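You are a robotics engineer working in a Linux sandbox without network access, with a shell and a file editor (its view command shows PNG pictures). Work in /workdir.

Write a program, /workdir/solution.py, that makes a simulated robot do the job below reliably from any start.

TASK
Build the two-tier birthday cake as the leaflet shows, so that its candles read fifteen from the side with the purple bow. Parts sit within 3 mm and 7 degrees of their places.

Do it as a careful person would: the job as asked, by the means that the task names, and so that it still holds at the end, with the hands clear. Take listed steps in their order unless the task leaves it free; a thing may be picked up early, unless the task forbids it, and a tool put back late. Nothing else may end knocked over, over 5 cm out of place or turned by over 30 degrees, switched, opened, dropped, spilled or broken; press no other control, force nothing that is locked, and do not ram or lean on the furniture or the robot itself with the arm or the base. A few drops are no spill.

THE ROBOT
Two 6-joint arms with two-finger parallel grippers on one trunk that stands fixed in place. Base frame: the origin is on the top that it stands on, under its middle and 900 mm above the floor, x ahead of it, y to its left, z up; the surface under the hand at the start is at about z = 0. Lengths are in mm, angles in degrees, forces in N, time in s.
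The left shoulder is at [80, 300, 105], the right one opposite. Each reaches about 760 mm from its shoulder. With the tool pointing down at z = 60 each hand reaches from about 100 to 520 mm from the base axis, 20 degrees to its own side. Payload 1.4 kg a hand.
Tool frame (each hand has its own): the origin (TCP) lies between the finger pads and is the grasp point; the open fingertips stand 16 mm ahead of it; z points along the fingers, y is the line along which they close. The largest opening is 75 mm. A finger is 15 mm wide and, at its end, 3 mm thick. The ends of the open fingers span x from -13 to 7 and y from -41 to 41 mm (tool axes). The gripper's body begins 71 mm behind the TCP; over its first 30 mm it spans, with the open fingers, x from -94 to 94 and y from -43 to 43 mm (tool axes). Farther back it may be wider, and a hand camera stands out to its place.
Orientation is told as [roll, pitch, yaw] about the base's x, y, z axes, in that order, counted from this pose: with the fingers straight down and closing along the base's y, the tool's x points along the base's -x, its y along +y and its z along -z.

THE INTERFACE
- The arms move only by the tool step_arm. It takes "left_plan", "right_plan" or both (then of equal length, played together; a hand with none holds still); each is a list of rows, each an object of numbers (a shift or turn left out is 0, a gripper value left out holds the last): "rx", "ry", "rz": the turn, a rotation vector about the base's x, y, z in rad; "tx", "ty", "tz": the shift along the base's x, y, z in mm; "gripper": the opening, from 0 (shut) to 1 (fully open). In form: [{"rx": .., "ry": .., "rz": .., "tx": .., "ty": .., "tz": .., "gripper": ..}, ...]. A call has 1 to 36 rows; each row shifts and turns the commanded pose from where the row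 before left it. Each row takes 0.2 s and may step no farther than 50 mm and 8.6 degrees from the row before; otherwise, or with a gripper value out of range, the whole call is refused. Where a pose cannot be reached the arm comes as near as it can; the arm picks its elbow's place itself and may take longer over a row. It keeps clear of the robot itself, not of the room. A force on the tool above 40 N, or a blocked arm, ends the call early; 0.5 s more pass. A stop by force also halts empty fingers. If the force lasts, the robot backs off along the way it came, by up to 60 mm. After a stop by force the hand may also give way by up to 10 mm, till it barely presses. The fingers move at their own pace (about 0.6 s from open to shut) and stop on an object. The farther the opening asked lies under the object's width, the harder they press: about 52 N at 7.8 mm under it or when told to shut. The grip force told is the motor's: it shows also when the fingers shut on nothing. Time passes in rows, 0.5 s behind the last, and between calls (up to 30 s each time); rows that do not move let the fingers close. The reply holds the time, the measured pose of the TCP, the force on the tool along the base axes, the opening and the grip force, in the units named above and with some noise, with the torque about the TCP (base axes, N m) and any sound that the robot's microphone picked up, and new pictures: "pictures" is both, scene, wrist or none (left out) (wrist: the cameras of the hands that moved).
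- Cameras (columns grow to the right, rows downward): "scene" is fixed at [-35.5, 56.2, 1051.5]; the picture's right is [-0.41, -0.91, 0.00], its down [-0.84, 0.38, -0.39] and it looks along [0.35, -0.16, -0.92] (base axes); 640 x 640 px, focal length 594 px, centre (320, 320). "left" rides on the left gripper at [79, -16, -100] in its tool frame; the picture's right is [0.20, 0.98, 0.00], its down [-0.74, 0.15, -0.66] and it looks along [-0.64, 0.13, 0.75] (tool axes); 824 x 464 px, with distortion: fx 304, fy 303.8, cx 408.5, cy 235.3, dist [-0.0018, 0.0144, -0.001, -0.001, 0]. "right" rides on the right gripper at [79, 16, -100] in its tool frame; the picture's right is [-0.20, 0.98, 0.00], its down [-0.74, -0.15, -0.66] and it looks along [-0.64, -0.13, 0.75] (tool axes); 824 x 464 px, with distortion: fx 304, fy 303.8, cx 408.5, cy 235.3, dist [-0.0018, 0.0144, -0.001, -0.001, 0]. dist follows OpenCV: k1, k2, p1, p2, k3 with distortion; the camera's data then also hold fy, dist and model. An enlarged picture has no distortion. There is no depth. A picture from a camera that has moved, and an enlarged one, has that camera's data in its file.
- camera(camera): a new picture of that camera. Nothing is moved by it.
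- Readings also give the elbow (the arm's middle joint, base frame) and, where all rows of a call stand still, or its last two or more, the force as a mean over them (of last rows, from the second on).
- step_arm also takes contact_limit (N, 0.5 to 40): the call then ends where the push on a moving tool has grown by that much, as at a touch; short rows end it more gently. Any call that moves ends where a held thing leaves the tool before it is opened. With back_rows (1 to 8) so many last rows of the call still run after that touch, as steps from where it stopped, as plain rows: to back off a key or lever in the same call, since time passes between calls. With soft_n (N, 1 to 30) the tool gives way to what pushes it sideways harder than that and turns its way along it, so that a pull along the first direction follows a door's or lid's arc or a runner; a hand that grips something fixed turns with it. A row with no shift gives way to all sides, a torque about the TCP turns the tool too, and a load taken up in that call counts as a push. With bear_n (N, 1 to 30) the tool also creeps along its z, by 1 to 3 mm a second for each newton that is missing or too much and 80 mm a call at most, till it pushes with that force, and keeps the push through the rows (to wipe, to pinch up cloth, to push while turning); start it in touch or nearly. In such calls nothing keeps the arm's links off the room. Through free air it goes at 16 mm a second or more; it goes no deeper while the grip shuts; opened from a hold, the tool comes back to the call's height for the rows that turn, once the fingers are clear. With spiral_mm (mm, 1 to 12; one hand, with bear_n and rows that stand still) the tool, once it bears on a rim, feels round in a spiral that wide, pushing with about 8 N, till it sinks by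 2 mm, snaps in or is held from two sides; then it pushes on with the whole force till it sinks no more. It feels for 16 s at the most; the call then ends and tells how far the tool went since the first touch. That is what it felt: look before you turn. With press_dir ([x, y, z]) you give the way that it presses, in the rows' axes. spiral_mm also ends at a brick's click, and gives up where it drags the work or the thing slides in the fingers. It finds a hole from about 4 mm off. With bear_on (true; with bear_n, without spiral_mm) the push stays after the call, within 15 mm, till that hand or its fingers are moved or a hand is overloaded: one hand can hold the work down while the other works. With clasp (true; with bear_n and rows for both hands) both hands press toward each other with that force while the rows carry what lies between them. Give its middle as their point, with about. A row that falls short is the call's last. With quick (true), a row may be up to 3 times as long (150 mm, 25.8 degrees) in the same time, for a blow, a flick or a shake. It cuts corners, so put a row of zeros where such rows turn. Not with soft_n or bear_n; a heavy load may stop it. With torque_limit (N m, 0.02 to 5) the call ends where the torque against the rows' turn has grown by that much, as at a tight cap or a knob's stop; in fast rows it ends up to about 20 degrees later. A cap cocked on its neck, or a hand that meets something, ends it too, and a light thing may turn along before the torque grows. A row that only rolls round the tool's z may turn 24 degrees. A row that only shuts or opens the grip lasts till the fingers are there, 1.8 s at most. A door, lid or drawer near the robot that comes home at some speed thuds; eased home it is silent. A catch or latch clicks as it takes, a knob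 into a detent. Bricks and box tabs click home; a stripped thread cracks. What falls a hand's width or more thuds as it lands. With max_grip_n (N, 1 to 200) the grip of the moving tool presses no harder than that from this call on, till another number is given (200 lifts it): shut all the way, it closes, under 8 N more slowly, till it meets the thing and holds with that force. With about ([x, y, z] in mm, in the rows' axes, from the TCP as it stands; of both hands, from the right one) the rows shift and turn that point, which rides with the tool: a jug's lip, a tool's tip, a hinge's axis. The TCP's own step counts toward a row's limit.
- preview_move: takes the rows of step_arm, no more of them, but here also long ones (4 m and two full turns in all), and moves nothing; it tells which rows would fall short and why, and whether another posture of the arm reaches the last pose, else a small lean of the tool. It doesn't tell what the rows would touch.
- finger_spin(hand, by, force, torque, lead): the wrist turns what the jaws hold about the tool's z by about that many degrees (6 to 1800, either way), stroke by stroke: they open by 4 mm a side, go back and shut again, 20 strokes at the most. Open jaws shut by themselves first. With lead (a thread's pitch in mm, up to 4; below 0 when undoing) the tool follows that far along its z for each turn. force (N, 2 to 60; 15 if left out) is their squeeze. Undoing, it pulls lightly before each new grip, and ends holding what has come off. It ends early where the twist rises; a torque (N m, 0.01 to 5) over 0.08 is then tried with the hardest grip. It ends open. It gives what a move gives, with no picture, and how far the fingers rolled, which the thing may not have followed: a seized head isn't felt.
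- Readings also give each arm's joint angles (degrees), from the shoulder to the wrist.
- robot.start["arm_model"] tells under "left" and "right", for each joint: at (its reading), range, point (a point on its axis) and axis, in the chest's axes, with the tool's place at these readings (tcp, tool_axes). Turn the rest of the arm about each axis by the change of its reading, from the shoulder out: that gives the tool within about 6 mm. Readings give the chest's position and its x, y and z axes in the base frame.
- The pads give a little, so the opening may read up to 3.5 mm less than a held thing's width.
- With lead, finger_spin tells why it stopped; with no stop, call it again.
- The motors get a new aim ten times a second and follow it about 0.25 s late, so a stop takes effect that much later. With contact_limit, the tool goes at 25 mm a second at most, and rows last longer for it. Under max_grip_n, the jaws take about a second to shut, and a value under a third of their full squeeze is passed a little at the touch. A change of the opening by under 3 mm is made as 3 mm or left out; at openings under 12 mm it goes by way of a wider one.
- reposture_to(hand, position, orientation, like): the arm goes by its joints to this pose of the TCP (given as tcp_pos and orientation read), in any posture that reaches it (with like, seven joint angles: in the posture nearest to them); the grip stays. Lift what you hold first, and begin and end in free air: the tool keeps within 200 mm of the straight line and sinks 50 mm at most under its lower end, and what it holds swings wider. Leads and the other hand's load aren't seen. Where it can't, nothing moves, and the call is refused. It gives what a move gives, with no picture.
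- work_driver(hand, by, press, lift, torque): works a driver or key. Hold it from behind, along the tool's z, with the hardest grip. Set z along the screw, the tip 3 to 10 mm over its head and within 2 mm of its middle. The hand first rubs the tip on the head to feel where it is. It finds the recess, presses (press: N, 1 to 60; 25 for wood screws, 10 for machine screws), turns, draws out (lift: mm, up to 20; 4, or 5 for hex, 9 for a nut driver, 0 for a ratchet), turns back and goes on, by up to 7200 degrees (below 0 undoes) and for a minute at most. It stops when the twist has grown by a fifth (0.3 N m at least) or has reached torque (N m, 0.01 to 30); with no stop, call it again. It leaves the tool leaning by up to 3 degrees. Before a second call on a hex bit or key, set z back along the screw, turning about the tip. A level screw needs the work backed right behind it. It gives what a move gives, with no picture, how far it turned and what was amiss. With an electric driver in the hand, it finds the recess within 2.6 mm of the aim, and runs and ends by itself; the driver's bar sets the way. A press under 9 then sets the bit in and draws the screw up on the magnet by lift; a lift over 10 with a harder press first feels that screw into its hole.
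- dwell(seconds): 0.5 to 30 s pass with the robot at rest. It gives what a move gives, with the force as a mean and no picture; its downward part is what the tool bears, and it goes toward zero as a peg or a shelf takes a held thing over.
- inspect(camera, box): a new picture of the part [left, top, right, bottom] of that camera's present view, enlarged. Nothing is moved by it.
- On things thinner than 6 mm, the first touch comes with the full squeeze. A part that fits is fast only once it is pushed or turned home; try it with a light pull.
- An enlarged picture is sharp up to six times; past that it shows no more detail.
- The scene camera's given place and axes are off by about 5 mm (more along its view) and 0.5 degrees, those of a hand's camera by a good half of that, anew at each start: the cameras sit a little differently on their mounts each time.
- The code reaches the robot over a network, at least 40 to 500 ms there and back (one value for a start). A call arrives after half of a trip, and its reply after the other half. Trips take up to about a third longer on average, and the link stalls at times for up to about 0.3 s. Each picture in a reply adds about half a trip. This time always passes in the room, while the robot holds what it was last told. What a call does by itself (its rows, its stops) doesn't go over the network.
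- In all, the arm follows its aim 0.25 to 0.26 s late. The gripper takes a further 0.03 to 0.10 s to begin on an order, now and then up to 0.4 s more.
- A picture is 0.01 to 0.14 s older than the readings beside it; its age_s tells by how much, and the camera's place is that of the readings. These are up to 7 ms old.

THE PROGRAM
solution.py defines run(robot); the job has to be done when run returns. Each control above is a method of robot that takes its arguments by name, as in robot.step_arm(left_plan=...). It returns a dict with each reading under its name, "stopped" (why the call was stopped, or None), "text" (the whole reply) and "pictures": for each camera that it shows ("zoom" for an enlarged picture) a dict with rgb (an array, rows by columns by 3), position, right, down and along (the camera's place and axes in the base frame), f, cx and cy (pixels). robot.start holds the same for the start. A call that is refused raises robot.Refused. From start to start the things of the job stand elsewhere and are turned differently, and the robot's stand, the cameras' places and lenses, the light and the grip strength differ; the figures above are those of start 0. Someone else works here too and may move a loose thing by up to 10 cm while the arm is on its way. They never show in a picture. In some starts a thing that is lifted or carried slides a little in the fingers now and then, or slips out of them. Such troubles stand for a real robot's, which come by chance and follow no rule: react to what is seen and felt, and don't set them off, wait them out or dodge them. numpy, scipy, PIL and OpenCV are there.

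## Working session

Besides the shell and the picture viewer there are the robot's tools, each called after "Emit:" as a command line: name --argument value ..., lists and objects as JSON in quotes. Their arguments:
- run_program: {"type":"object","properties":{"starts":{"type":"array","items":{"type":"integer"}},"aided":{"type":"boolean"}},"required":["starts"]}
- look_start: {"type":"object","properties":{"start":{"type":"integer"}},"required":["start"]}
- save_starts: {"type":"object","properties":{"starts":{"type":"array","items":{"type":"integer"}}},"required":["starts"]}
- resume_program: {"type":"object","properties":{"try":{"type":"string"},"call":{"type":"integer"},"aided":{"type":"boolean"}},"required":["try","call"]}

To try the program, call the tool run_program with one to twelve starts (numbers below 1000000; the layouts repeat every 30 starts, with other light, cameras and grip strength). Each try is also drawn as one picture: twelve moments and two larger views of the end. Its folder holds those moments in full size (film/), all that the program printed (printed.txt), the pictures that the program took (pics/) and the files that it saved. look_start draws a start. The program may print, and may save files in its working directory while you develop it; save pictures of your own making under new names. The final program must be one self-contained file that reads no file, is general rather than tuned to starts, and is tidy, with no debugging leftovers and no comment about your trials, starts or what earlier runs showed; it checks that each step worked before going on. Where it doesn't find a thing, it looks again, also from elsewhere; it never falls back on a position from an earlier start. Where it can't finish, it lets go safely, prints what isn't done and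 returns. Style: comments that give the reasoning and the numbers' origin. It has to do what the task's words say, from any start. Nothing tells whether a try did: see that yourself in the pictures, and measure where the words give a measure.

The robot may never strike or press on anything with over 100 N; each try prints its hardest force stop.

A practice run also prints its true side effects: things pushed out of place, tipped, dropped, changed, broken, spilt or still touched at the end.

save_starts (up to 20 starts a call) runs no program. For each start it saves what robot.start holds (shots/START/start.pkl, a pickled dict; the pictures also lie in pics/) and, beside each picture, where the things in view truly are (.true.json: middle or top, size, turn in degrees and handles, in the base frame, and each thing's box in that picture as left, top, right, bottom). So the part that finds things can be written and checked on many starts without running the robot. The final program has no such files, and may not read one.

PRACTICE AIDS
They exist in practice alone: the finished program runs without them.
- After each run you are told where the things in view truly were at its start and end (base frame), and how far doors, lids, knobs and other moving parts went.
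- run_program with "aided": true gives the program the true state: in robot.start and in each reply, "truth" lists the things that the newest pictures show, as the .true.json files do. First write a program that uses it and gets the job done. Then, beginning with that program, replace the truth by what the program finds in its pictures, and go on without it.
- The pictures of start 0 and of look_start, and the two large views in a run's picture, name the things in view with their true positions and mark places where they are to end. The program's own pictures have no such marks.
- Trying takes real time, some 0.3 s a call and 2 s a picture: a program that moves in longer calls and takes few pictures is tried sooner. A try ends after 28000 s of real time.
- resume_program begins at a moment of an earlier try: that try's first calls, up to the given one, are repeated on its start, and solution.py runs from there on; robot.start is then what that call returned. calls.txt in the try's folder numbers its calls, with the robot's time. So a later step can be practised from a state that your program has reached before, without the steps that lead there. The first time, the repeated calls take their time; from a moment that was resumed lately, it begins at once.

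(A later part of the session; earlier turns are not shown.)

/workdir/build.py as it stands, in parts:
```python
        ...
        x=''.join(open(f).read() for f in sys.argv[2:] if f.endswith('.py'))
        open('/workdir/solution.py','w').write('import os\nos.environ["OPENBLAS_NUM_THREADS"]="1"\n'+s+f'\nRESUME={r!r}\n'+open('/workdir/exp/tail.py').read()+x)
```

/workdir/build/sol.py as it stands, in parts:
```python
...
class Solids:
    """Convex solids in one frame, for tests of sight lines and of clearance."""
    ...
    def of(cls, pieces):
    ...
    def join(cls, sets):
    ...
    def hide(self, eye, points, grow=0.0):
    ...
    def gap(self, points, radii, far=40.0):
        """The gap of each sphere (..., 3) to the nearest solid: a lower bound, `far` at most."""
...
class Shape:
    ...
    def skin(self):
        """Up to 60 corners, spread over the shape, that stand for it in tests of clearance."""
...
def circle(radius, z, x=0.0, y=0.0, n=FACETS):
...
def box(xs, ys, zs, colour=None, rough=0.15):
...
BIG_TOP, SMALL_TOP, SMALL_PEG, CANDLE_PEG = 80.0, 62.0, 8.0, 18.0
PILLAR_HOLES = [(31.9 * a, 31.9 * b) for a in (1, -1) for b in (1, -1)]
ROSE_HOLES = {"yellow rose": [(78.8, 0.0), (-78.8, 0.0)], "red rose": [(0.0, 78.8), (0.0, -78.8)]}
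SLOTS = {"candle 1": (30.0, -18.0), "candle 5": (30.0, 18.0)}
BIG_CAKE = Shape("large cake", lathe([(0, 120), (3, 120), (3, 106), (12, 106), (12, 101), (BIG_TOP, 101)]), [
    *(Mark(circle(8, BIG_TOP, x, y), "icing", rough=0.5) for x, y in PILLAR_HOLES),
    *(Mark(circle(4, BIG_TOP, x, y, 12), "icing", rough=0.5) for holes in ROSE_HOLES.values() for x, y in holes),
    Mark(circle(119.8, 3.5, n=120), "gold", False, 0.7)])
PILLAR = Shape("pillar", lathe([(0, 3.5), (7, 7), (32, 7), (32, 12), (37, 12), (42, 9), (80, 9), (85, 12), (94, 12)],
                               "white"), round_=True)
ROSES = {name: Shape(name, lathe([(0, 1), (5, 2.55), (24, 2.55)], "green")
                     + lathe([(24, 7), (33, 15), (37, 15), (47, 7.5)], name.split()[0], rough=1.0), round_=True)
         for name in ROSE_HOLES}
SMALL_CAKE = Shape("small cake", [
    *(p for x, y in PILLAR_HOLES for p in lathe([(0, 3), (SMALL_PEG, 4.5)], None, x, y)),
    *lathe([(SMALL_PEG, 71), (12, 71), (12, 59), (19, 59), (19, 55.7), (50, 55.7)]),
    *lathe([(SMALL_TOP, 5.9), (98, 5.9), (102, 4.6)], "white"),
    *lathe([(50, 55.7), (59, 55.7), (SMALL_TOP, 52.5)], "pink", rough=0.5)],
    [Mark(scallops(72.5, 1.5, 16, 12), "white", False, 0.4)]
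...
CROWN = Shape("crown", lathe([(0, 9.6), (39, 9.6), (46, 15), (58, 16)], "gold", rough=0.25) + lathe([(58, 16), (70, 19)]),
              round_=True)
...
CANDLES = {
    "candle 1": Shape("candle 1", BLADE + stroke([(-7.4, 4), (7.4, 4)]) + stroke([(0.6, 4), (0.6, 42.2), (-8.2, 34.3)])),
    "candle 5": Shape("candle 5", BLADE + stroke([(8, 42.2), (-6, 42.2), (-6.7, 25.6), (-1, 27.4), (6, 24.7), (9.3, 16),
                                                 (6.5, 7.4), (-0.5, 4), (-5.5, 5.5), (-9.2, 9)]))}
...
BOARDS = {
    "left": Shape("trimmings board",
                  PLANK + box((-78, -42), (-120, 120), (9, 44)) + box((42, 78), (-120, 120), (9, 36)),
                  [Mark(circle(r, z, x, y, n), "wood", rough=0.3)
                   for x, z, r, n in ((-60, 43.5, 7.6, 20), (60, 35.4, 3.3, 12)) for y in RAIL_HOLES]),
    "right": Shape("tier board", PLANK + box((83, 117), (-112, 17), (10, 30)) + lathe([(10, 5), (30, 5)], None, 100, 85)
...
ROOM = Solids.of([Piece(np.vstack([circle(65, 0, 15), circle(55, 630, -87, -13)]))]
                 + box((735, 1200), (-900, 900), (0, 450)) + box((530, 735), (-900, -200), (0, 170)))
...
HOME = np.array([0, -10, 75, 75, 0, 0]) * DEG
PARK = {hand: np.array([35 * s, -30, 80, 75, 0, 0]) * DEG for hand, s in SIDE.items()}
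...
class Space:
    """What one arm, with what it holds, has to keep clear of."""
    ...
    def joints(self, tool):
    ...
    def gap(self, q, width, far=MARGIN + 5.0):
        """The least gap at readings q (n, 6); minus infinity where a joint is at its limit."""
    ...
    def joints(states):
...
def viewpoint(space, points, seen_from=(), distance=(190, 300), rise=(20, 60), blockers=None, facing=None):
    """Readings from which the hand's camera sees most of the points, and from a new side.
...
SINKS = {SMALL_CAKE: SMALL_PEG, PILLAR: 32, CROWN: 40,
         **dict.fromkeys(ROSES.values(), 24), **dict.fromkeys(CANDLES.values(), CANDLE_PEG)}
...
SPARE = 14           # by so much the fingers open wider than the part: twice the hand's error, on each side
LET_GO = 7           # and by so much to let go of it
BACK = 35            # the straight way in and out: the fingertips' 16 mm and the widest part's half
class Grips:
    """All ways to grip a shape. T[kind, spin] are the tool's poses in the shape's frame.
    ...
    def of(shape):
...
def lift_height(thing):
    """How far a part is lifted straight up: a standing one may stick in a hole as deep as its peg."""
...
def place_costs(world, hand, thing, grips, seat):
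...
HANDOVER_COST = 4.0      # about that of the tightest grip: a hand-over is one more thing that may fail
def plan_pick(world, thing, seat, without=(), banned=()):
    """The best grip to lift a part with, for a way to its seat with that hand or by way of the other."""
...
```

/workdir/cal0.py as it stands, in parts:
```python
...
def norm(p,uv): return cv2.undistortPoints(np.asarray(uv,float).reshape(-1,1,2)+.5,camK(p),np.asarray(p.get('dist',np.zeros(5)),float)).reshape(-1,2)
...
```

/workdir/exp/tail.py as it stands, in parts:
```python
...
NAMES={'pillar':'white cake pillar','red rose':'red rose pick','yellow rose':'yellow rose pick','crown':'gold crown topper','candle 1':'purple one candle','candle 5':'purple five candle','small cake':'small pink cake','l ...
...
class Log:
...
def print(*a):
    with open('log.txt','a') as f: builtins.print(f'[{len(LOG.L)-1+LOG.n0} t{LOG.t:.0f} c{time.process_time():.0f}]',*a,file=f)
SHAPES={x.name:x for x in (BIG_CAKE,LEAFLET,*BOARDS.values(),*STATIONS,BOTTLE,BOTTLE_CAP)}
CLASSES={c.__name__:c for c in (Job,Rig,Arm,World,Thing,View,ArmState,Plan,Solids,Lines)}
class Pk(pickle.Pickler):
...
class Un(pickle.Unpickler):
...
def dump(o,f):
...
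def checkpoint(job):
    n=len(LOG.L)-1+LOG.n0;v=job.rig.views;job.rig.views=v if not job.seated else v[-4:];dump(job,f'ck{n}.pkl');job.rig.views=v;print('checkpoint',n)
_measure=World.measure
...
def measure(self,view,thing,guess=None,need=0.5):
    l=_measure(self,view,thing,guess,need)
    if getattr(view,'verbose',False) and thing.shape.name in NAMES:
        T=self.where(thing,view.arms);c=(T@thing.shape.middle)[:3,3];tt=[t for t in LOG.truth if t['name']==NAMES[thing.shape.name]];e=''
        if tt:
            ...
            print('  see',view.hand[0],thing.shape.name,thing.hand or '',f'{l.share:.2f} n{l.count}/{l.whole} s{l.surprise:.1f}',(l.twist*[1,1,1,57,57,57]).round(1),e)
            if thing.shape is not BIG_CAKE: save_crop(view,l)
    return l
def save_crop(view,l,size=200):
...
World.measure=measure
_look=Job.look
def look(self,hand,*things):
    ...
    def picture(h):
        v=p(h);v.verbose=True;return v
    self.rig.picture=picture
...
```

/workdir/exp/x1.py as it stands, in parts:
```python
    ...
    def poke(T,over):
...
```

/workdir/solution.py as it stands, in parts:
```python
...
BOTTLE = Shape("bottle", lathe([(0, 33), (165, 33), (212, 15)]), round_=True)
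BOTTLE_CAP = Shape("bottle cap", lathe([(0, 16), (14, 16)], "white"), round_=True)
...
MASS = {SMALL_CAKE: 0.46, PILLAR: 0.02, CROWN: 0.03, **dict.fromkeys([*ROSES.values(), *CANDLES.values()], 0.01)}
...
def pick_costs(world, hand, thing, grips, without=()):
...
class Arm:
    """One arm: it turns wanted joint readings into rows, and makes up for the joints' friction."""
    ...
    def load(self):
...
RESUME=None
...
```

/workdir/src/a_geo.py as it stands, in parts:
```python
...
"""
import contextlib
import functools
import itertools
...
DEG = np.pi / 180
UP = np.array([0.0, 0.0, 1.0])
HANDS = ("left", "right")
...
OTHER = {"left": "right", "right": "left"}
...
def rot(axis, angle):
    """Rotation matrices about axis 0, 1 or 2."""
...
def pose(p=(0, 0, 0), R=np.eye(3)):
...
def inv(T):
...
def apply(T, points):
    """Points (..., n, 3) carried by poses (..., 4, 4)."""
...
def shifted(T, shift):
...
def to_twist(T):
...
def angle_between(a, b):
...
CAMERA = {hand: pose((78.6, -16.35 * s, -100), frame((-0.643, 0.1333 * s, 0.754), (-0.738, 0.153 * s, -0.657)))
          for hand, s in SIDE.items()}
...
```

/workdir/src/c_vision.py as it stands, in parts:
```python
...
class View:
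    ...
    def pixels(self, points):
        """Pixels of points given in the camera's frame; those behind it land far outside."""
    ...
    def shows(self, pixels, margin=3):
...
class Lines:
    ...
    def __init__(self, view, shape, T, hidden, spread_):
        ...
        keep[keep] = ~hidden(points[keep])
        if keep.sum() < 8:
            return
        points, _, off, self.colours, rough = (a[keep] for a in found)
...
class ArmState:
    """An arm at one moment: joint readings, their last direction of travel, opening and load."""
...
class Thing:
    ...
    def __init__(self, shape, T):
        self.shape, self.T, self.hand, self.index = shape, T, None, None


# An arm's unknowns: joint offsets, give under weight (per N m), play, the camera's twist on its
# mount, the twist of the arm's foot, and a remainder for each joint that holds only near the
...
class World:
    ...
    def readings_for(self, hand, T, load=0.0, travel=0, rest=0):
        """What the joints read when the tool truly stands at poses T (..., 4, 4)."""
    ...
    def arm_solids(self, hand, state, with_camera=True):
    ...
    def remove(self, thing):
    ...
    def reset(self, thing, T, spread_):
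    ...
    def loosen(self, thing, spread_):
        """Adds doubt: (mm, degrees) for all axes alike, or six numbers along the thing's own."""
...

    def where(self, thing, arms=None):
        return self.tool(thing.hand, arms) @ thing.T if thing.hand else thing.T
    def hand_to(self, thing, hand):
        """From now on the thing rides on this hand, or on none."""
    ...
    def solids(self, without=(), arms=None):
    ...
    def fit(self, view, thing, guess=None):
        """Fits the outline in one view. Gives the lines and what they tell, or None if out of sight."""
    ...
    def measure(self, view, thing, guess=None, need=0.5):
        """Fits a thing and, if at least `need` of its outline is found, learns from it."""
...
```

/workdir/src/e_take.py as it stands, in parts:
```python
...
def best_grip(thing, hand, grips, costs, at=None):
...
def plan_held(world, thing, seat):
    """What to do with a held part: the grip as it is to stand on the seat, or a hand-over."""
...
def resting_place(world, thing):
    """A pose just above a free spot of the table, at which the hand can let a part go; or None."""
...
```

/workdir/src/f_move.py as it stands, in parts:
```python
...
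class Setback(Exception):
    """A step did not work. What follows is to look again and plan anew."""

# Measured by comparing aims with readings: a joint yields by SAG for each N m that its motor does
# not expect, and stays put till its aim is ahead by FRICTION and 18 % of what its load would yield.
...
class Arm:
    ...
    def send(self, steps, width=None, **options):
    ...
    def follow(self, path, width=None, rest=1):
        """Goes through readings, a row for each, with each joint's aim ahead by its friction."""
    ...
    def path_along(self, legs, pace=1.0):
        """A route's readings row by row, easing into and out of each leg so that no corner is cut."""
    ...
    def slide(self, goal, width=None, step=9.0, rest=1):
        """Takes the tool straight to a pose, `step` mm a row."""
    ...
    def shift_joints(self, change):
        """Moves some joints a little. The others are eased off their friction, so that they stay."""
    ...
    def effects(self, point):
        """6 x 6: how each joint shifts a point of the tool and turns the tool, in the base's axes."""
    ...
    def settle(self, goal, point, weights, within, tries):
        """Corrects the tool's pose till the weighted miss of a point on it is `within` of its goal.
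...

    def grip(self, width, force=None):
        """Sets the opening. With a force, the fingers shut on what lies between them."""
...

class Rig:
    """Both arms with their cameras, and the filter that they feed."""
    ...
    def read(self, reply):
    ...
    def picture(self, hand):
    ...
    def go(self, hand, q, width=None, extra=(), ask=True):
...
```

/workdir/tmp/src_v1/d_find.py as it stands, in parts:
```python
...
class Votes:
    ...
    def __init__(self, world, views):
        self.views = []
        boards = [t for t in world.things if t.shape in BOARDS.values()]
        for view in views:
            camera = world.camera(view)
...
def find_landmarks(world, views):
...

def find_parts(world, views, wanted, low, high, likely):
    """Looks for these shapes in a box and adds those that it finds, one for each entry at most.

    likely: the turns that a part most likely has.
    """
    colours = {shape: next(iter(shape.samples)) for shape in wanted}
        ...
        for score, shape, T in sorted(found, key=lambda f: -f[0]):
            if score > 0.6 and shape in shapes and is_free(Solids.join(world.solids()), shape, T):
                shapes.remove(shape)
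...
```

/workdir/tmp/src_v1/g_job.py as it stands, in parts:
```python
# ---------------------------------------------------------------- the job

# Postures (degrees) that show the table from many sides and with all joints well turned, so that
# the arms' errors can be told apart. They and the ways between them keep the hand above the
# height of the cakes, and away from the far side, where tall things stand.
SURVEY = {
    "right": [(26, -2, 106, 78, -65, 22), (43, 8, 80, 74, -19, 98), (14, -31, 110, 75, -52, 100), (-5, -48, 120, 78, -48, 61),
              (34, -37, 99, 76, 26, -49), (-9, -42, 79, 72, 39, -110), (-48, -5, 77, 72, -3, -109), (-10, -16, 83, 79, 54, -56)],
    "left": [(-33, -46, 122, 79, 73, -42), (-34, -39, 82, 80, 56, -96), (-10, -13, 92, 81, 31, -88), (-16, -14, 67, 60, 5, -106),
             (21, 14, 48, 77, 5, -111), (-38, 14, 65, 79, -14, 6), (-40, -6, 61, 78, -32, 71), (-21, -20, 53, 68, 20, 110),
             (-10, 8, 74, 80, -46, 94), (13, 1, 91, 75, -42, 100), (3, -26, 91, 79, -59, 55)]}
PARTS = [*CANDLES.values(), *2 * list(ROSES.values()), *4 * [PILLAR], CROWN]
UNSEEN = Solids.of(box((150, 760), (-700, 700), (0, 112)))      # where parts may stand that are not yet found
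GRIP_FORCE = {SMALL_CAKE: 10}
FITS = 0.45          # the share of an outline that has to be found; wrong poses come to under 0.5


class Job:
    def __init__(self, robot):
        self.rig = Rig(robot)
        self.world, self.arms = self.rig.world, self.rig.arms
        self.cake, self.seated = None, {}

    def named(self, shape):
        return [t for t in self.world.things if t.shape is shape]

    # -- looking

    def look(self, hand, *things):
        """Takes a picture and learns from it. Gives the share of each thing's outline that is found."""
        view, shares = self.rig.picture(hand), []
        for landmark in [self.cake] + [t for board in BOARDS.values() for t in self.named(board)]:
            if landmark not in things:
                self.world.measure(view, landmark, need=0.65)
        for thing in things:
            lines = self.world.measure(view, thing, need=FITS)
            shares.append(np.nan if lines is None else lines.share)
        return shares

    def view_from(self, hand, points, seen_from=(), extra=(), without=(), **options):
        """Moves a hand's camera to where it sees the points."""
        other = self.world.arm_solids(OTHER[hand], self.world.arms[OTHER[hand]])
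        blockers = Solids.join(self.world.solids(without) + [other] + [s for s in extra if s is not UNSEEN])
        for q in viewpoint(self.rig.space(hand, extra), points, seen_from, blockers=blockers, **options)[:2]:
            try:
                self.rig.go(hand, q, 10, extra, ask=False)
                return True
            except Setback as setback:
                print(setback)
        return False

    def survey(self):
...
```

```bash
cd /workdir; python3 - <<'E'
s=open('src/g_job.py').read()
survey=s[s.index('# Postures (degrees)'):s.index('PARTS = ')]
open('src/g_look.py','w').write('''# ---------------------------------------------------------------- looking

'''+survey+'''PARTS = [*CANDLES.values(), *2 * list(ROSES.values()), *4 * [PILLAR], CROWN]
UNSEEN = Solids.of(box((150, 760), (-700, 700), (0, 112)))      # where parts may stand that are not yet found
FITS, FITS_WELL = 0.45, 0.6      # shares of an outline found: true poses reach the first, wrong ones seldom the second
ASTRAY = 135         # how far from its last place a part is sought first: it may have been moved by 100 mm


class Lookout:
    """Takes the pictures that keep the world's model true."""

    def __init__(self, rig):
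        self.rig, self.world = rig, rig.world
        self.cake, self.ghosts = None, []

    def look(self, hand, *things):
        """Takes a picture and learns from it. Gives the share of each thing's outline found; nan if out of sight."""
        view = self.rig.picture(hand)
        for landmark in [self.cake, *self.world.named(*BOARDS.values())]:
            if landmark not in things:
                self.world.measure(view, landmark, need=0.65)
        fits = [self.world.measure(view, thing, need=FITS) for thing in things]
        return [np.nan if lines is None else lines.share for lines in fits]

    def view_from(self, hand, points, seen_from=(), extra=(), without=(), **options):
        """Moves a hand's camera to where it sees the points; tells whether it got there."""
        if any(t.hand == hand for t in self.world.things):
            return False
        other = self.world.arm_solids(OTHER[hand], self.world.arms[OTHER[hand]])
        blockers = Solids.join(self.world.solids(without) + [other] + [s for s in extra if s is not UNSEEN])
        for q in viewpoint(self.rig.space(hand, extra), points, seen_from, blockers=blockers, **options)[:3]:
            with contextlib.suppress(Setback):
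                self.rig.go(hand, q, 10, extra, ask=False)
                return True
        return False

    def survey(self):
        """Finds the big things and the arms' errors, then the bow and the parts."""
        def visit(hand, q):
            arm = self.rig.arms[hand]
            arm.follow(arm.path_along([np.linspace(arm.state.q, q, 60)]), 2)

        for hand in HANDS:
            visit(hand, HOME)
            self.rig.picture(hand)
            visit(hand, PARK[hand])
        for attempt in range(2):
            for hand, postures in SURVEY.items():
                visit(hand, HOME)
                # A second round raises the shoulder, which gives other views and only more clearance.
                for q in np.array(postures) * DEG - np.array([0, 8, 0, 0, 0, 0]) * DEG * attempt:
                    visit(hand, q)
                    self.rig.picture(hand)
                visit(hand, HOME)
                visit(hand, PARK[hand])
            self.cake = find_landmarks(self.world, self.rig.views)
            if self.cake:
                break
        else:
            raise Setback("the large cake is not to be seen")
        find_bottle(self.world, self.rig.views)
        find_small_cake(self.world, self.rig.views, (100, -620, 0), (520, 200, 24))
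        self.find_bow()
        self.cover((110, -620), (400, -100), 3)
        self.cover((150, -50), (690, 500), 3)
        self.find_missing(*TABLE)

    def cover(self, low, high, most, distance=(260, 400)):
        """Takes pictures of those places in a box that fewer than four views show, `most` at most."""
        points = np.stack(np.meshgrid(np.arange(low[0], high[0], 25), np.arange(low[1], high[1], 25), 24.0), -1).reshape(-1, 3)
        points[np.linalg.norm(points[:, :2] - self.cake.T[:2, 3], axis=1) < 100, 2] += BIG_TOP - 10
        points = points[Solids.join(self.world.solids() + [ROOM]).gap(points, 0) > 8]
        near = np.linalg.norm(points[:, None] - points, axis=-1) < 130
        eyes, seen, lack = [], [], np.full(len(points), 4.0)

        def count(view):
            camera = self.world.camera(view)
            eyes.append(camera[:3, 3])
            seen.append(view.shows(view.pixels(apply(inv(camera), points))) & ~self.world.blockers(view).hide(eyes[-1], points))
            np.maximum(lack - seen[-1], 0, out=lack)

        for view in self.rig.views:
            count(view)
        for _ in range(most):
            if (near @ lack ** 2).max(initial=0) < 30:
                return
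            which = near[(near @ lack ** 2).argmax()] & (lack > 0)
            before = [eye for eye, shown in zip(eyes, seen) if shown[which].mean() > 0.5]
            for hand in HANDS[::1 if points[which, 1].mean() > -60 else -1]:
                self.rig.make_way(OTHER[hand], [UNSEEN])
                if self.view_from(hand, points[which], before, [UNSEEN], distance=distance, rise=(35, 80)):
                    self.look(hand)
                    count(self.rig.views[-1])
                    which &= ~seen[-1]
                    break
            # What stays hidden must not use up all the pictures.
            lack[which] = np.maximum(lack[which] - 1, 0)

    def find_bow(self):
        """Turns the large cake's frame so that its x axis points at the bow."""
        for attempt in range(7):
            shares, seen = bow_shares(self.world, self.rig.views, self.cake)
            open_ = (shares > 0.05) | (seen < 0.6)
            if shares.max() > 0.4 or open_.sum() == 1:
                side = shares.argmax() if shares.max() > 0.4 else open_.argmax()
                self.world.reset(self.cake, self.cake.T @ pose(R=rot(2, side * np.pi / 2)), (0.7, 0.7, 0.2, 0.1, 0.1, 0.4))
                return
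            # Of the sides that may have it, the one nearest to the robot is the easiest to see.
            sides = [self.cake.T @ pose(R=rot(2, k * np.pi / 2)) for k in np.flatnonzero(open_ | ~open_.any())]
            side = sorted(sides, key=lambda T: T[0, 0])[attempt // 2 % len(sides)]
            hand = "left" if side[1, 0] > -0.5 else "right"
            if self.view_from(hand, apply(side, BOW * (1.03, 1.03, 1)), extra=[UNSEEN], facing=side[:3, 0], rise=(30, 65)):
                self.look(hand)
        raise Setback("the bow is not to be seen")

    def find_missing(self, low, high):
        """Looks in the present views for all parts that the model lacks, within a box."""
        if not self.world.named(SMALL_CAKE):
            find_small_cake(self.world, self.rig.views, (*low[:2], 0), (*high[:2], 24 if high[2] < 120 else 144))
        wanted = [shape for shape in dict.fromkeys(PARTS) for _ in range(PARTS.count(shape) - len(self.world.named(shape)))]
        likely = np.array([t.T[:3, :3] for t in self.world.named(BOARDS["right"], SMALL_CAKE)] or [np.eye(3)])
        return find_parts(self.world, self.rig.views, wanted, low, high, likely, self.ghosts) if wanted else []

    def seek(self, thing):
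        """Forgets where a part was, and looks for it round there from several sides."""
        middle = (self.world.where(thing) @ thing.shape.middle)[:3, 3]
        self.world.remove(thing)
        self.rig.views = []
        low, high = np.maximum(middle - ASTRAY, TABLE[0]), np.minimum(middle + ASTRAY, TABLE[1])
        low[2], high[2] = TABLE[0][2], 260 if np.linalg.norm(middle[:2] - self.cake.T[:2, 3]) < 150 else TABLE[1][2]
        self.cover(low, high, 6, (190, 320))
        found = self.find_missing(low, high)
        for part in found:
            part.enough = FITS
        if not any(part.shape is thing.shape for part in found):
            self.ghosts.append(middle)

    def seek_everywhere(self):
        self.rig.views = []
        self.cover(*TABLE, 22)
        self.find_missing(TABLE[0], (*TABLE[1][:2], 112))

    def gauge(self, thing, hands, spread_, *bases):
        """Measures how a held part sits in the fingers, with these hands' cameras."""
        world, views = self.world, []
        if not self.rig.arms[thing.hand].holds():
            raise Setback(f"the {thing.shape.name} has slipped out")
        for hand in hands:
            self.look(hand, *bases)
            views.append(self.rig.views[-1])
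        world.loosen(thing, spread_)
        fits = [(view, world.fit(view, thing)) for view in views]
        shares = [lines.share for _, lines in fits if lines is not None]
        if shares and np.mean(shares) >= FITS_WELL:
            for view in views:
                world.measure(view, thing, need=FITS)
            return True
        # It may have slid, or swung about the line along which the fingers close.
        held, tries = thing.T, []
        for swing in (0, 20, -20, 45, -45, 70, -70):
            world.reset(thing, pose(R=rot(1, swing * DEG)) @ held, (3.5, 9))
            fits = line_up(world, views, thing)[1]
            if fits:
                tries.append((np.mean([lines.share for _, lines in fits]) - 0.1 * (swing != 0), thing.T, fits))
        share, T, fits = max(tries, key=lambda t: t[0], default=(0, held, []))
        world.reset(thing, T if share >= FITS else held, (2, 5))
        for view, lines in fits * int(share >= FITS):
            world.measure(view, thing, lines.T, FITS)
        return share >= FITS
''')
open('src/g_job.py','w').close()
import os;os.remove('src/g_job.py')
open('src/h_job.py','w').write('''# ---------------------------------------------------------------- the job

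# How far a part's tip may miss and still be led in: the hole's half width less the tip's.
CATCH = {PILLAR: 4.5, SMALL_CAKE: 2.2, CROWN: 2.2, **dict.fromkeys(ROSES.values(), 3), **dict.fromkeys(CANDLES.values(), 2)}
TRIES = 9            # for each place


class Place:
    """Where a part belongs: at a pose in the frame of one of the cakes, in a step of the leaflet."""

    def __init__(self, step, shape, base, *position):
        self.step, self.shape, self.base, self.local = step, shape, base, pose(position)
        self.thing, self.tries = None, 0


class Job:
    def __init__(self, robot):
        self.rig = Rig(robot)
        self.world, self.arms, self.eyes = self.rig.world, self.rig.arms, Lookout(self.rig)
        self.places = [
            *(Place(2, PILLAR, BIG_CAKE, x, y, BIG_TOP - 32) for x, y in PILLAR_HOLES),
            *(Place(3, ROSES[name], BIG_CAKE, x, y, BIG_TOP - 24) for name, holes in ROSE_HOLES.items() for x, y in holes),
            Place(4, SMALL_CAKE, BIG_CAKE, 0, 0, BIG_TOP + 62 - SMALL_PEG),
            Place(5, CROWN, SMALL_CAKE, 0, 0, SMALL_TOP),
            *(Place(6, CANDLES[name], SMALL_CAKE, x, y, SMALL_TOP - CANDLE_PEG) for name, (x, y) in SLOTS.items())]

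    def base(self, place):
        return self.world.named(place.base)[0]

    def seat(self, place):
        return self.base(place).T @ place.local

    def sits(self, place, thing):
        """Whether a part is measured to be in a place: the task's limits, and half a mm for the measuring."""
        off = inv(self.seat(place) @ thing.shape.middle) @ self.world.where(thing) @ thing.shape.middle
        turn = angle_between(off[:3, 2], UP) if thing.shape.round else np.linalg.norm(to_twist(off)[3:])
        return np.linalg.norm(off[:2, 3]) < 3.5 and abs(off[2, 3]) < 3 and turn < 7 * DEG

    def loose(self, shape):
        return [t for t in self.world.named(shape) if t not in [place.thing for place in self.places]]

    # -- gripping

    def take(self, plan):
        """Grips a part where it lies, or from the other hand."""
        thing, hand, giver, arm = plan.thing, plan.hand, plan.thing.hand, self.arms[plan.hand]

        def tool(back):
            return self.world.where(thing) @ plan.grip @ pose((0, 0, -back))

        self.rig.go(hand, self.world.readings_for(hand, tool(BACK)), plan.width + SPARE, ask=giver is None)
        outside = arm.tool
        try:
            for back in (BACK / 2, 0):
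                self.confirm(plan, first=back > 0)
                arm.slide(tool(back), plan.width + SPARE)
                arm.settle(tool(back), np.zeros(3), np.diag([1, 1, 0.7, 25, 25, 25]), 2.5 if back else 1.5, 3)
            arm.shut(gently=thing.shape is SMALL_CAKE)
            if not (arm.holds() and plan.width - 7 < arm.state.width < plan.width + 6):
                self.world.shunned[hand].append(arm.state.q)
                raise Astray(thing, f"the fingers missed the {thing.shape.name}")
        except Setback:
            arm.open_to(plan.width + SPARE)
            arm.slide(outside)
            raise
        self.world.hand_to(thing, hand)
        if giver:
            self.withdraw(giver)
        else:
            arm.slide(shifted(arm.tool, lift_height(thing.shape, self.world.where(thing)) * UP))
        self.gauge(thing)

    def confirm(self, plan, first):
        """Checks from close by that a part is as the plan has it, and that the grip still has room."""
        thing = plan.thing
        if thing.hand:
            self.eyes.gauge(thing, [plan.hand, thing.hand][:1 + first], (0.7, 2) if first else (0.2, 0.5))
            return
        before = thing.T
        if self.eyes.look(plan.hand, thing)[0] < (thing.enough if first else FITS):
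            raise Astray(thing, f"the {thing.shape.name} is not as it was")
        space, tools = Space(self.world, plan.hand, [thing], []), np.array([before, thing.T]) @ plan.grip
        was, now = space.gap(space.joints(tools), plan.width + SPARE)
        if now < min(was, 0) - 3:
            raise Setback(f"the {thing.shape.name} calls for another grip")

    def gauge(self, thing):
        """Makes sure of a part's pose in the hand; where the hand's own camera cannot, the other helps."""
        hand, eyes = thing.hand, []
        if self.eyes.gauge(thing, [hand], (1.5, 4)):
            return
        for _ in range(3):
            eyes.append(self.world.camera(self.rig.views[-1 - bool(eyes)])[:3, 3])
            seen = self.eyes.view_from(OTHER[hand], apply(self.world.where(thing), thing.shape.skin), eyes, without=[thing], rise=(5, 60))
            if self.eyes.gauge(thing, [OTHER[hand]] * seen + [hand], (1.5, 4)):
                return
        self.lay_down(thing)
        raise Astray(thing, f"the {thing.shape.name} could not be made out in the hand")

    def withdraw(self, hand):
        """Eases the arm, so that it does not spring, opens the fingers and backs them out."""
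        arm = self.arms[hand]
        arm.shift_joints(np.zeros(6))
        arm.open_to(arm.state.width + LET_GO + 2)
        arm.slide(arm.tool @ pose((0, 0, -BACK)))

    def let_go(self, thing):
        hand = thing.hand
        self.world.hand_to(thing, None)
        self.withdraw(hand)

    def set_down(self, thing, T):
        hand, arm = thing.hand, self.arms[thing.hand]
        self.rig.go(hand, self.world.readings_for(hand, shifted(T, 26 * UP) @ inv(thing.T), arm.load))
        self.eyes.gauge(thing, [hand], (1, 2))
        for height in (12, -2):
            arm.slide(shifted(T, height * UP) @ inv(thing.T), step=5)
            arm.settle(shifted(T, height * UP) @ inv(thing.T), thing.T[:3, 3], np.diag([1, 1, 0.1, 40, 40, 40]), 2.5, 3 * (height > 0))
        self.let_go(thing)
        self.world.reset(thing, T, (3, 3, 1, 1, 1, 4))
        self.eyes.look(hand, thing)

    def lay_down(self, thing):
        """Frees the hand: the small cake goes back where it stood, any other part onto the bare table."""
        T = thing.stood if thing.shape is SMALL_CAKE else resting_place(self.world, thing)
        if T is None:
            raise Setback(f"no room to lay the {thing.shape.name} down")
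        self.set_down(thing, T)

    # -- placing

    def put(self, plan, place):
        """Lowers a held part into its seat, watched by both cameras."""
        thing, hand, arm, depth = plan.thing, plan.hand, self.arms[plan.hand], SINKS[place.shape]
        base, turn = self.base(place), plan.grip @ plan.thing.T

        def tool(height, aside=(0, 0)):
            return shifted(self.seat(place), (*aside, height)) @ turn @ inv(thing.T)

        def height():
            return self.world.where(thing)[2, 3] - self.seat(place)[2, 3]

        def gauge(spread_):
            if not self.eyes.gauge(thing, [OTHER[hand], hand], spread_, base):
                raise Setback(f"the {thing.shape.name} cannot be made out above its place")

        self.rig.go(hand, self.world.readings_for(hand, tool(depth + 18), arm.load))
        sweep = [self.world.arm_solids(hand, ArmState(self.world.readings_for(hand, T), 0, arm.state.width + LET_GO))
                 for T in (tool(depth + 18), tool(0), tool(0) @ pose((0, 0, -BACK)))]
        self.eyes.view_from(OTHER[hand], apply(shifted(self.seat(place), (depth + 4) * UP), thing.shape.skin),
                            apply(tool(0), CAMERA[hand][None, :3, 3]), sweep, [thing], rise=(15, 50))
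        gauge((2.5, 5))
        try:
            # If the measured spot is missed twice, spots round it are tried.
            for aside in np.vstack([np.zeros((2, 2)), circle(0.8 * CATCH[thing.shape], 0, n=5)[[0, 2, 4, 1, 3], :2]]):
                arm.slide(tool(depth + 6, aside))
                gauge((0.5, 1))
                arm.poke(tool(depth, aside), thing.T[:3, 3], 45 if thing.shape is SMALL_CAKE else 20, CATCH[thing.shape] / 3)
                # Short steps keep the push under 7 N, should the part stand on the hole's rim.
                while depth - 3 > (before := height()) > 1:
                    arm.slide(tool(max(before - (6 if before > depth - 8 else 10), -3)), step=4)
                    if height() > before - 2:
                        break
                if height() < max(depth - 12, 3.5):
                    gauge((2, 3))
                    if height() < max(depth - 12, 3.5):
                        break
                arm.slide(shifted(arm.tool, (depth + 5 - height()) * UP))
                self.world.loosen(thing, (1, 2.5))
            else:
                self.world.shunned[hand].append(arm.state.q)
                raise Setback(f"the {thing.shape.name} does not find its way in")
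            if height() > 1.5:
                arm.slide(tool(max(height() - 10, -4)), step=4)
        except Setback:
            arm.slide(shifted(arm.tool, max(depth + 18 - height(), 0) * UP))
            raise
        self.let_go(thing)
        # Let go, the part drops home and rights itself.
        T = self.seat(place) @ pose(R=rot(2, to_twist(inv(self.seat(place)) @ thing.T)[5] * thing.shape.round))
        self.world.reset(thing, T, (1, 1, 3, 2, 2, 2))
        shares = [self.eyes.look(camera, base, thing)[1] for camera in (OTHER[hand], hand)]
        if not any(share >= FITS for share in shares):
            raise Astray(thing, f"the {thing.shape.name} is not seen in its place")
        if not self.sits(place, thing):
            raise Setback(f"the {thing.shape.name} does not sit right")

    def carry(self, thing, place):
        """Gets a held part into its place, from hand to hand if need be."""
        for _ in range(5):
            plan = plan_held(self.world, thing, self.seat(place))
            if plan.cost == np.inf:
                break
            if plan.at is None:
                return self.put(plan, place)
            self.rig.go(thing.hand, self.world.readings_for(thing.hand, plan.at @ inv(thing.T)))
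            self.take(plan)
        self.lay_down(thing)
        raise Astray(thing, f"the {thing.shape.name} could not be got to its place with that grip")

    def hardest_first(self, places):
        """A place that its neighbours would make hard to reach is filled before them."""
        def cost(place):
            others = [p.shape.solids.at(self.seat(p)) for p in places if p is not place]
            return min(place_costs(self.world, hand, place.shape, Grips.of(place.shape), self.seat(place), others).min()
                       for hand in HANDS)

        return sorted(places, key=cost, reverse=True) if len(places) > 1 else places

    def fetch(self, places):
        """Picks up a part for one of these places."""
        known = [place for place in self.hardest_first(places) if self.loose(place.shape)]
        if not known:
            return self.eyes.seek_everywhere()
        options = []
        for bold, place in itertools.product((False, True), known):
            options.append((plan_pick(self.world, self.loose(place.shape), self.seat(place), bold), place))
            if options[-1][0].cost < 5 * HANDOVER_COST:
                break
        plan, place = min(options, key=lambda option: option[0].cost)
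        if plan.cost == np.inf:
            self.world.shunned = {hand: [] for hand in HANDS}
            raise Astray(self.loose(place.shape)[0], f"no grip suits the {place.shape.name}")
        self.aim, plan.thing.stood = place, plan.thing.T
        self.take(plan)
        if plan.at is not None:
            self.set_down(plan.thing, plan.at)

    def fill(self, places):
        """One attempt to fill one of these places, from whatever state the last one left."""
        held = [t for t in self.world.things if t.hand]
        if not held:
            self.fetch(places)
        for thing in [t for t in self.world.things if t.hand]:
            self.carry(thing, self.aim)

    def recover(self, setback):
        """Makes the model true again after a setback."""
        lost = [setback.thing] if isinstance(setback, Astray) and not setback.thing.hand else []
        for thing in [t for t in self.world.things if t.hand]:
            self.arms[thing.hand].send(np.zeros((3, 6)))
            if not self.arms[thing.hand].holds():
                self.world.hand_to(thing, None)
                lost.append(thing)
        for thing in lost:
            self.eyes.seek(thing)

    def open_places(self):
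        """The places still to be filled in the first unfinished step of the leaflet."""
        for step in sorted({place.step for place in self.places}):
            places = [place for place in self.places if place.step == step]
            for place in places:
                if place.thing not in self.world.things:
                    place.thing = next((t for t in self.loose(place.shape) if not t.hand and self.sits(place, t)), None)
                    if place.thing:
                        self.world.shunned = {hand: [] for hand in HANDS}
            if not all(place.thing for place in places):
                return [place for place in places if not place.thing]
        return []

    def review(self):
        """Looks at the finished cake from several sides. A part that no view finds in its place is sought anew."""
        things, eyes, shares = [place.thing for place in self.places], [], []
        points = np.vstack([apply(t.T, t.shape.skin[:8]) for t in things])
        for thing in things:
            self.world.loosen(thing, (1, 2))
        for hand in HANDS:
            for _ in range(2):
                if self.eyes.view_from(hand, points, eyes, without=things, distance=(230, 330), rise=(10, 45)):
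                    shares.append(self.eyes.look(hand, *things))
                    eyes.append(self.world.camera(self.rig.views[-1])[:3, 3])
            self.rig.make_way(hand)
        for place, seen in zip(self.places, np.transpose(shares)):
            if (seen < FITS).sum() > 1 and not (seen >= FITS).any() or not self.sits(place, place.thing):
                raise Astray(place.thing, f"the {place.shape.name} has not stayed in its place")

    def build(self):
        """Works through the leaflet; tells whether all is done."""
        tries = collections.Counter()
        while True:
            places = self.open_places()
            state = sum(place.thing is not None for place in self.places)
            tries[state] += 1
            if tries[state] > TRIES:
                return False
            try:
                if not places:
                    self.review()
                    return True
                self.fill(places)
            except Setback as setback:
                print(setback)
                with contextlib.suppress(Setback):
                    self.recover(setback)

    def stand_clear(self):
        for thing in [t for t in self.world.things if t.hand] * 3:
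            with contextlib.suppress(Setback):
                if thing.hand:
                    self.lay_down(thing)
        for hand in HANDS * 2:
            with contextlib.suppress(Setback):
                self.rig.make_way(hand)


def run(robot):
    job = Job(robot)
    try:
        job.eyes.survey()
    except Setback as setback:
        print(f"Nothing is built: {setback}.")
        return
    done = job.build()
    job.stand_clear()
    missing = [place.shape.name for place in job.places if place.thing not in job.world.things]
    print("The cake is built." if done else f"Not done: {', '.join(missing) or 'the last check'}.")
''')
def sub(f,a,b):
    s=open(f).read();assert s.count(a)==1,(f,a);open(f,'w').write(s.replace(a,b))
f='src/f_move.py'
s=open(f).read();a=s.index('    def grip(self');b=s.index('class Rig:')
s=s[:a]+'''    def poke(self, goal, tip, lever, within):
        """Takes a held part's tip 6 mm past its goal at a hole's mouth, from 4 mm above.

        Only the shoulder makes that stroke, so that the other joints' friction keeps the aim
        true; its arc is allowed for. lever: how far from the tip a turn's error tells.
        """
        arc = self.effects(tip)[:3, 1]
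        weights = np.diag([1, 1, 0.3, lever, lever, lever])
        weights[:2, 2] = -arc[:2] / arc[2]
        self.settle(shifted(goal, 4 * arc / arc[2]), tip, weights, within, 8)
        above = apply(self.tool, tip[None])[0, 2] - apply(goal, tip[None])[0, 2]
        self.shift_joints(np.eye(6)[1] * -(above + 6) / arc[2])

    def open_to(self, width):
        self.send(np.zeros((2, 6)), width)

    def shut(self, gently):
        """The small cake's dowel slips out under 6 N, and the cake is dented from 12 N on."""
        self.send(np.zeros((6, 6)), GENTLE[0] if gently else 0, max_grip_n=GENTLE[1] if gently else 25)

    def holds(self):
        return self.state.width > 0.8 and self.squeeze > 1.5


'''+s[b:]
open(f,'w').write(s)
sub(f,'''# Measured by comparing''','''class Astray(Setback):
    """A thing is not where or how it was thought to be."""

    def __init__(self, thing, message):
        super().__init__(message)
        self.thing = thing


GENTLE = [8.0, 9.5]
# Measured by comparing''')
sub('src/a_geo.py','import contextlib\n','import collections\nimport contextlib\n')
f='src/c_vision.py'
sub(f,'''        self.shape, self.T, self.hand, self.index = shape, T, None, None
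''','''        self.shape, self.T, self.hand, self.index = shape, T, None, None
        self.stood = T           # its pose when it was last picked up
        self.enough = 0.6        # the share of its outline that has to be found before it is gripped
''')
sub(f,'''    def where(self, thing''','''    def named(self, *shapes):
        return [t for t in self.things if t.shape in shapes]

    def where(self, thing''')
sub(f,'''        if keep.sum() < 8:
''','''        if keep.sum() < max(8, self.whole / 7):
''')
f='src/d_find.py'
sub(f,'def find_parts(world, views, wanted, low, high, likely):','def find_parts(world, views, wanted, low, high, likely, ghosts=()):')
sub(f,'''    likely: the turns that a part most likely has.
''','''    likely: the turns that a part most likely has. ghosts: points where a close look found none.
''')
sub(f,'''            if score > 0.6 and shape''','''            doubted = any(np.linalg.norm((T @ shape.middle)[:3, 3] - ghost) < 25 for ghost in ghosts)
            if score > (0.95 if doubted else 0.6) and shape''')
sub(f,'''        boards = [t for t in world.things if t.shape in BOARDS.values()]
''','''        boards = world.named(*BOARDS.values())
''')
E
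python3 build.py && python3 -m pyflakes build/sol.py 2>/dev/null | head
```

```text
(no output)
```

```bash
cd /workdir; ls runs/011_start32 | head -30; cat runs/011_start32/printed.txt | tail -5; python3 - <<'E'
def sub(f,a,b):
    s=open(f).read();assert s.count(a)==1,(f,a);open(f,'w').write(s.replace(a,b))
f='src/h_job.py'
sub(f,'''        self.places = [
''','''        self.aim = None          # the place that the part in hand is meant for
        self.places = [
''')
sub(f,'''        self.thing, self.tries = None, 0
''','''        self.thing = None
''')
sub(f,'''        things, eyes, shares = [place.thing for place in self.places], [], []
''','''        places, eyes, shares = [place for place in self.places if place.shape is not PILLAR], [], []
        things = [place.thing for place in places]
''')
sub(f,'''in zip(self.places, np.transpose(shares))''','''in zip(places, np.transpose(shares))''')
sub('src/g_look.py','''            self.ghosts.append(middle)
''','''            self.ghosts.append(middle)
            self.seek_everywhere()
''')
f='exp/tail.py'
s=open(f).read()
a=s.index('_look=Job.look')
s=s[:a]+'''_look=Lookout.look
def look(self,hand,*things):
    p=self.rig.picture
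    def picture(h):
        v=p(h);v.verbose=True;return v
    self.rig.picture=picture
    try: return _look(self,hand,*things)
    finally: del self.rig.picture
Lookout.look=look
def traced(owner,name,fmt):
    f=getattr(owner,name) if owner else globals()[name]
    def g(*a,**k):
        t=time.process_time();r=f(*a,**k);print(name,fmt(r,*a),f'({time.process_time()-t:.0f}s)');return r
    setattr(owner,name,g) if owner else globals().__setitem__(name,g)
def leanof(T): return f"lean {np.arccos(np.clip(-T[2,2],-1,1))/DEG:.0f}"
def fplan(p,*a): return f"{p.thing.shape.name} {p.hand} cost {p.cost:.1f} w{p.width:.0f} z{p.grip[2,3]:.0f} {leanof(p.grip)} at {None if p.at is None else p.at[:3,3].round()}" if p.hand else 'none'
traced(None,'plan_pick',lambda p,*a:fplan(p)+(f" from {p.thing.T[:3,3].round()} tilt {np.arccos(p.thing.T[2,2])/DEG:.0f}" if p.hand else ''));traced(None,'plan_held',fplan)
traced(Lookout,'find_missing',lambda r,*a:[(t.shape.name,round(t.score,2),(t.T@t.shape.middle)[:3,3].round().astype(int).tolist(),round(np.arccos(np.clip(t.T[2,2],-1,1))/DEG)) for t in r])
traced(Arm,'shut',lambda r,arm,*a:(arm.state.width,arm.squeeze))
traced(Arm,'poke',lambda r,arm,goal,tip,*a:((apply(arm.tool,tip[None])-apply(goal,tip[None]))[0].round(1),LOG.L[-1][2][arm.hand+'_force']))
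traced(Lookout,'gauge',lambda r,*a:r)
_let_go=Job.let_go
def let_go(self,thing):
    print('let go',(inv(self.seat(self.aim))@self.world.where(thing))[:3,3].round(1),LOG.L[-1][2][thing.hand+'_force']);_let_go(self,thing)
Job.let_go=let_go
_sits=Job.sits
def sits(self,place,thing):
    off=inv(self.seat(place)@thing.shape.middle)@self.world.where(thing)@thing.shape.middle;r=_sits(self,place,thing)
    if np.linalg.norm(off[:3,3])<20: print('sits',thing.shape.name,r,off[:3,3].round(1),'tilt %.1f'%(angle_between(off[:3,2],UP)/DEG),'' if thing.shape.round else 'yaw %.1f'%(to_twist(off)[5]/DEG))
    return r
Job.sits=sits
_may=Arm.may_follow
def may(self,path):
    r=_may(self,path)
    if not r: print('refused',self.hand,(self.rig.world.shunned[self.hand][-1]/DEG).round(),LOG.L[-1][2]['text'].split('(')[-1][:80])
    return r
Arm.may_follow=may
_fill=Job.fill
def fill(self,*a):
    checkpoint(self);return _fill(self,*a)
Job.fill=fill
_Sb=Setback.__init__
def sb(self,*a):
    Exception.__init__(self,*a);print('SETBACK',*a)
Setback.__init__=sb
_run=run
def run(robot):
    global LOG
    LOG=Log(robot)
    try:
        if RESUME:
            LOG.n0=RESUME[1];job=Un(open(f'/workdir/runs/{RESUME[0]}/ck{RESUME[1]}.pkl','rb')).load();print('done',job.build());job.stand_clear()
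        else: _run(LOG)
    except Exception: print(traceback.format_exc());builtins.print(traceback.format_exc()[-300:])
    finally:
        pickle.dump(LOG.L,open('log.pkl','wb'))
        t=open('log.txt').read();builtins.print(t.split('\\n')[-2][:100],'| setbacks',t.count('SETBACK'))
'''
s=s.replace("v if not job.seated else v[-4:]","v[-2:]").replace(",BOTTLE,BOTTLE_CAP)}",",BOTTLE,BOTTLE_CAP)}").replace("(Job,Rig,Arm,","(Job,Lookout,Place,Rig,Arm,")
s=s.replace("if thing.shape is not BIG_CAKE: save_crop(view,l)","if thing.shape is not BIG_CAKE and l.share<.75: save_crop(view,l)")
s=s.replace("if getattr(view,'verbose',False) and thing.shape.name in NAMES:","if getattr(view,'verbose',False) and thing.shape.name in NAMES:")
s=s.replace("LOG.truth if","getattr(view,'truth',[]) if").replace("v.verbose=True;return v","v.verbose=True;v.truth=LOG.truth;return v")
open(f,'w').write(s)
E
cat > exp/x3.py <<'E'

def _run(robot):
    s=int(os.getcwd().split('start')[-1])
    job=Job(robot);job.eyes.survey();w=job.world;job.rig.views=[];dump(job,'job.pkl')
    T={}
    for n,k,r in LOG.L:
        for t in r.get('truth',[]):
            if 'centre' in t: T[t['name'],tuple(np.round(np.array(t['centre'])/8))]=t
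    big=[t for t in T.values() if t['name']=='large pink cake'][0];G=pose((*big['centre'][:2],0),rot(2,(big['yaw']-90)*DEG))@inv(job.eyes.cake.T)
    print('cake yaw off',to_twist(G)[5]/DEG,[t.shape.name for t in w.things if t.shape not in MASS])
    for th in w.things:
        if th.shape in MASS:
            c=(G@th.T@th.shape.middle)[:3,3];t=min([t for t in T.values() if t['name']==NAMES[th.shape.name]],key=lambda t:np.linalg.norm(c-t['centre']))
            e=np.linalg.norm(c-t['centre']);dt=np.arccos(np.clip(th.T[2,2],-1,1))/DEG-t['tilt']
            if e>7 or abs(dt)>12: print('WRONG',th.shape.name,c.round(),t['centre'],round(dt),getattr(th,'score',0))
    print('found',sum(t.shape in MASS for t in w.things))
    if s in GENTLES:
        GENTLE[:]=GENTLES[s];job.aim=job.places[8];sm=w.named(SMALL_CAKE)[0];g=Grips.of(SMALL_CAKE)
        for k in range(3):
            T2=sm.T@pose(R=rot(2,(k+1)*np.pi/2));n=len(LOG.L)
            p=best_grip(sm,'right',g,pick_costs(w,'right',sm,g,sm.T)+pick_costs(w,'right',sm,g,T2),T2);print(fplan(p))
            job.take(p);job.set_down(sm,T2)
            print('forces',[(r['right_gripper_width'],r['right_finger_force']) for _,_,r in LOG.L[n:] if r.get('right_finger_force',0)>1.5])
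GENTLES={53:(8,9.5),55:(8,200),56:(7.5,7.8),57:(7,200),58:(7,9.5),59:(0,7.8)}
E
python3 build.py dev exp/x3.py; python3 -c "import ast;ast.parse(open('solution.py').read())"
```

```text
calls.txt
ck113.pkl
ck139.pkl
ck164.pkl
ck56.pkl
ck85.pkl
crops
film
film.png
log.pkl
log.txt
pics
printed.txt
solution.py
    ~~~~~~~~~^^^^^^^^^^^^^^^^^^^^^^^^^^^^^^^^^^^^^^^^^^^^^^^^^^^^^^^^^^^^^^^^^^^^^^^^^^^^^^^^^^^^^^^^^^^
  File "solution.py", line 1538, in send
    raise Setback(f"the {self.hand} arm stopped: {reply['stopped'] or 'out of reach'}")
<run_path>.Setback: the left arm stopped: out of reach
```

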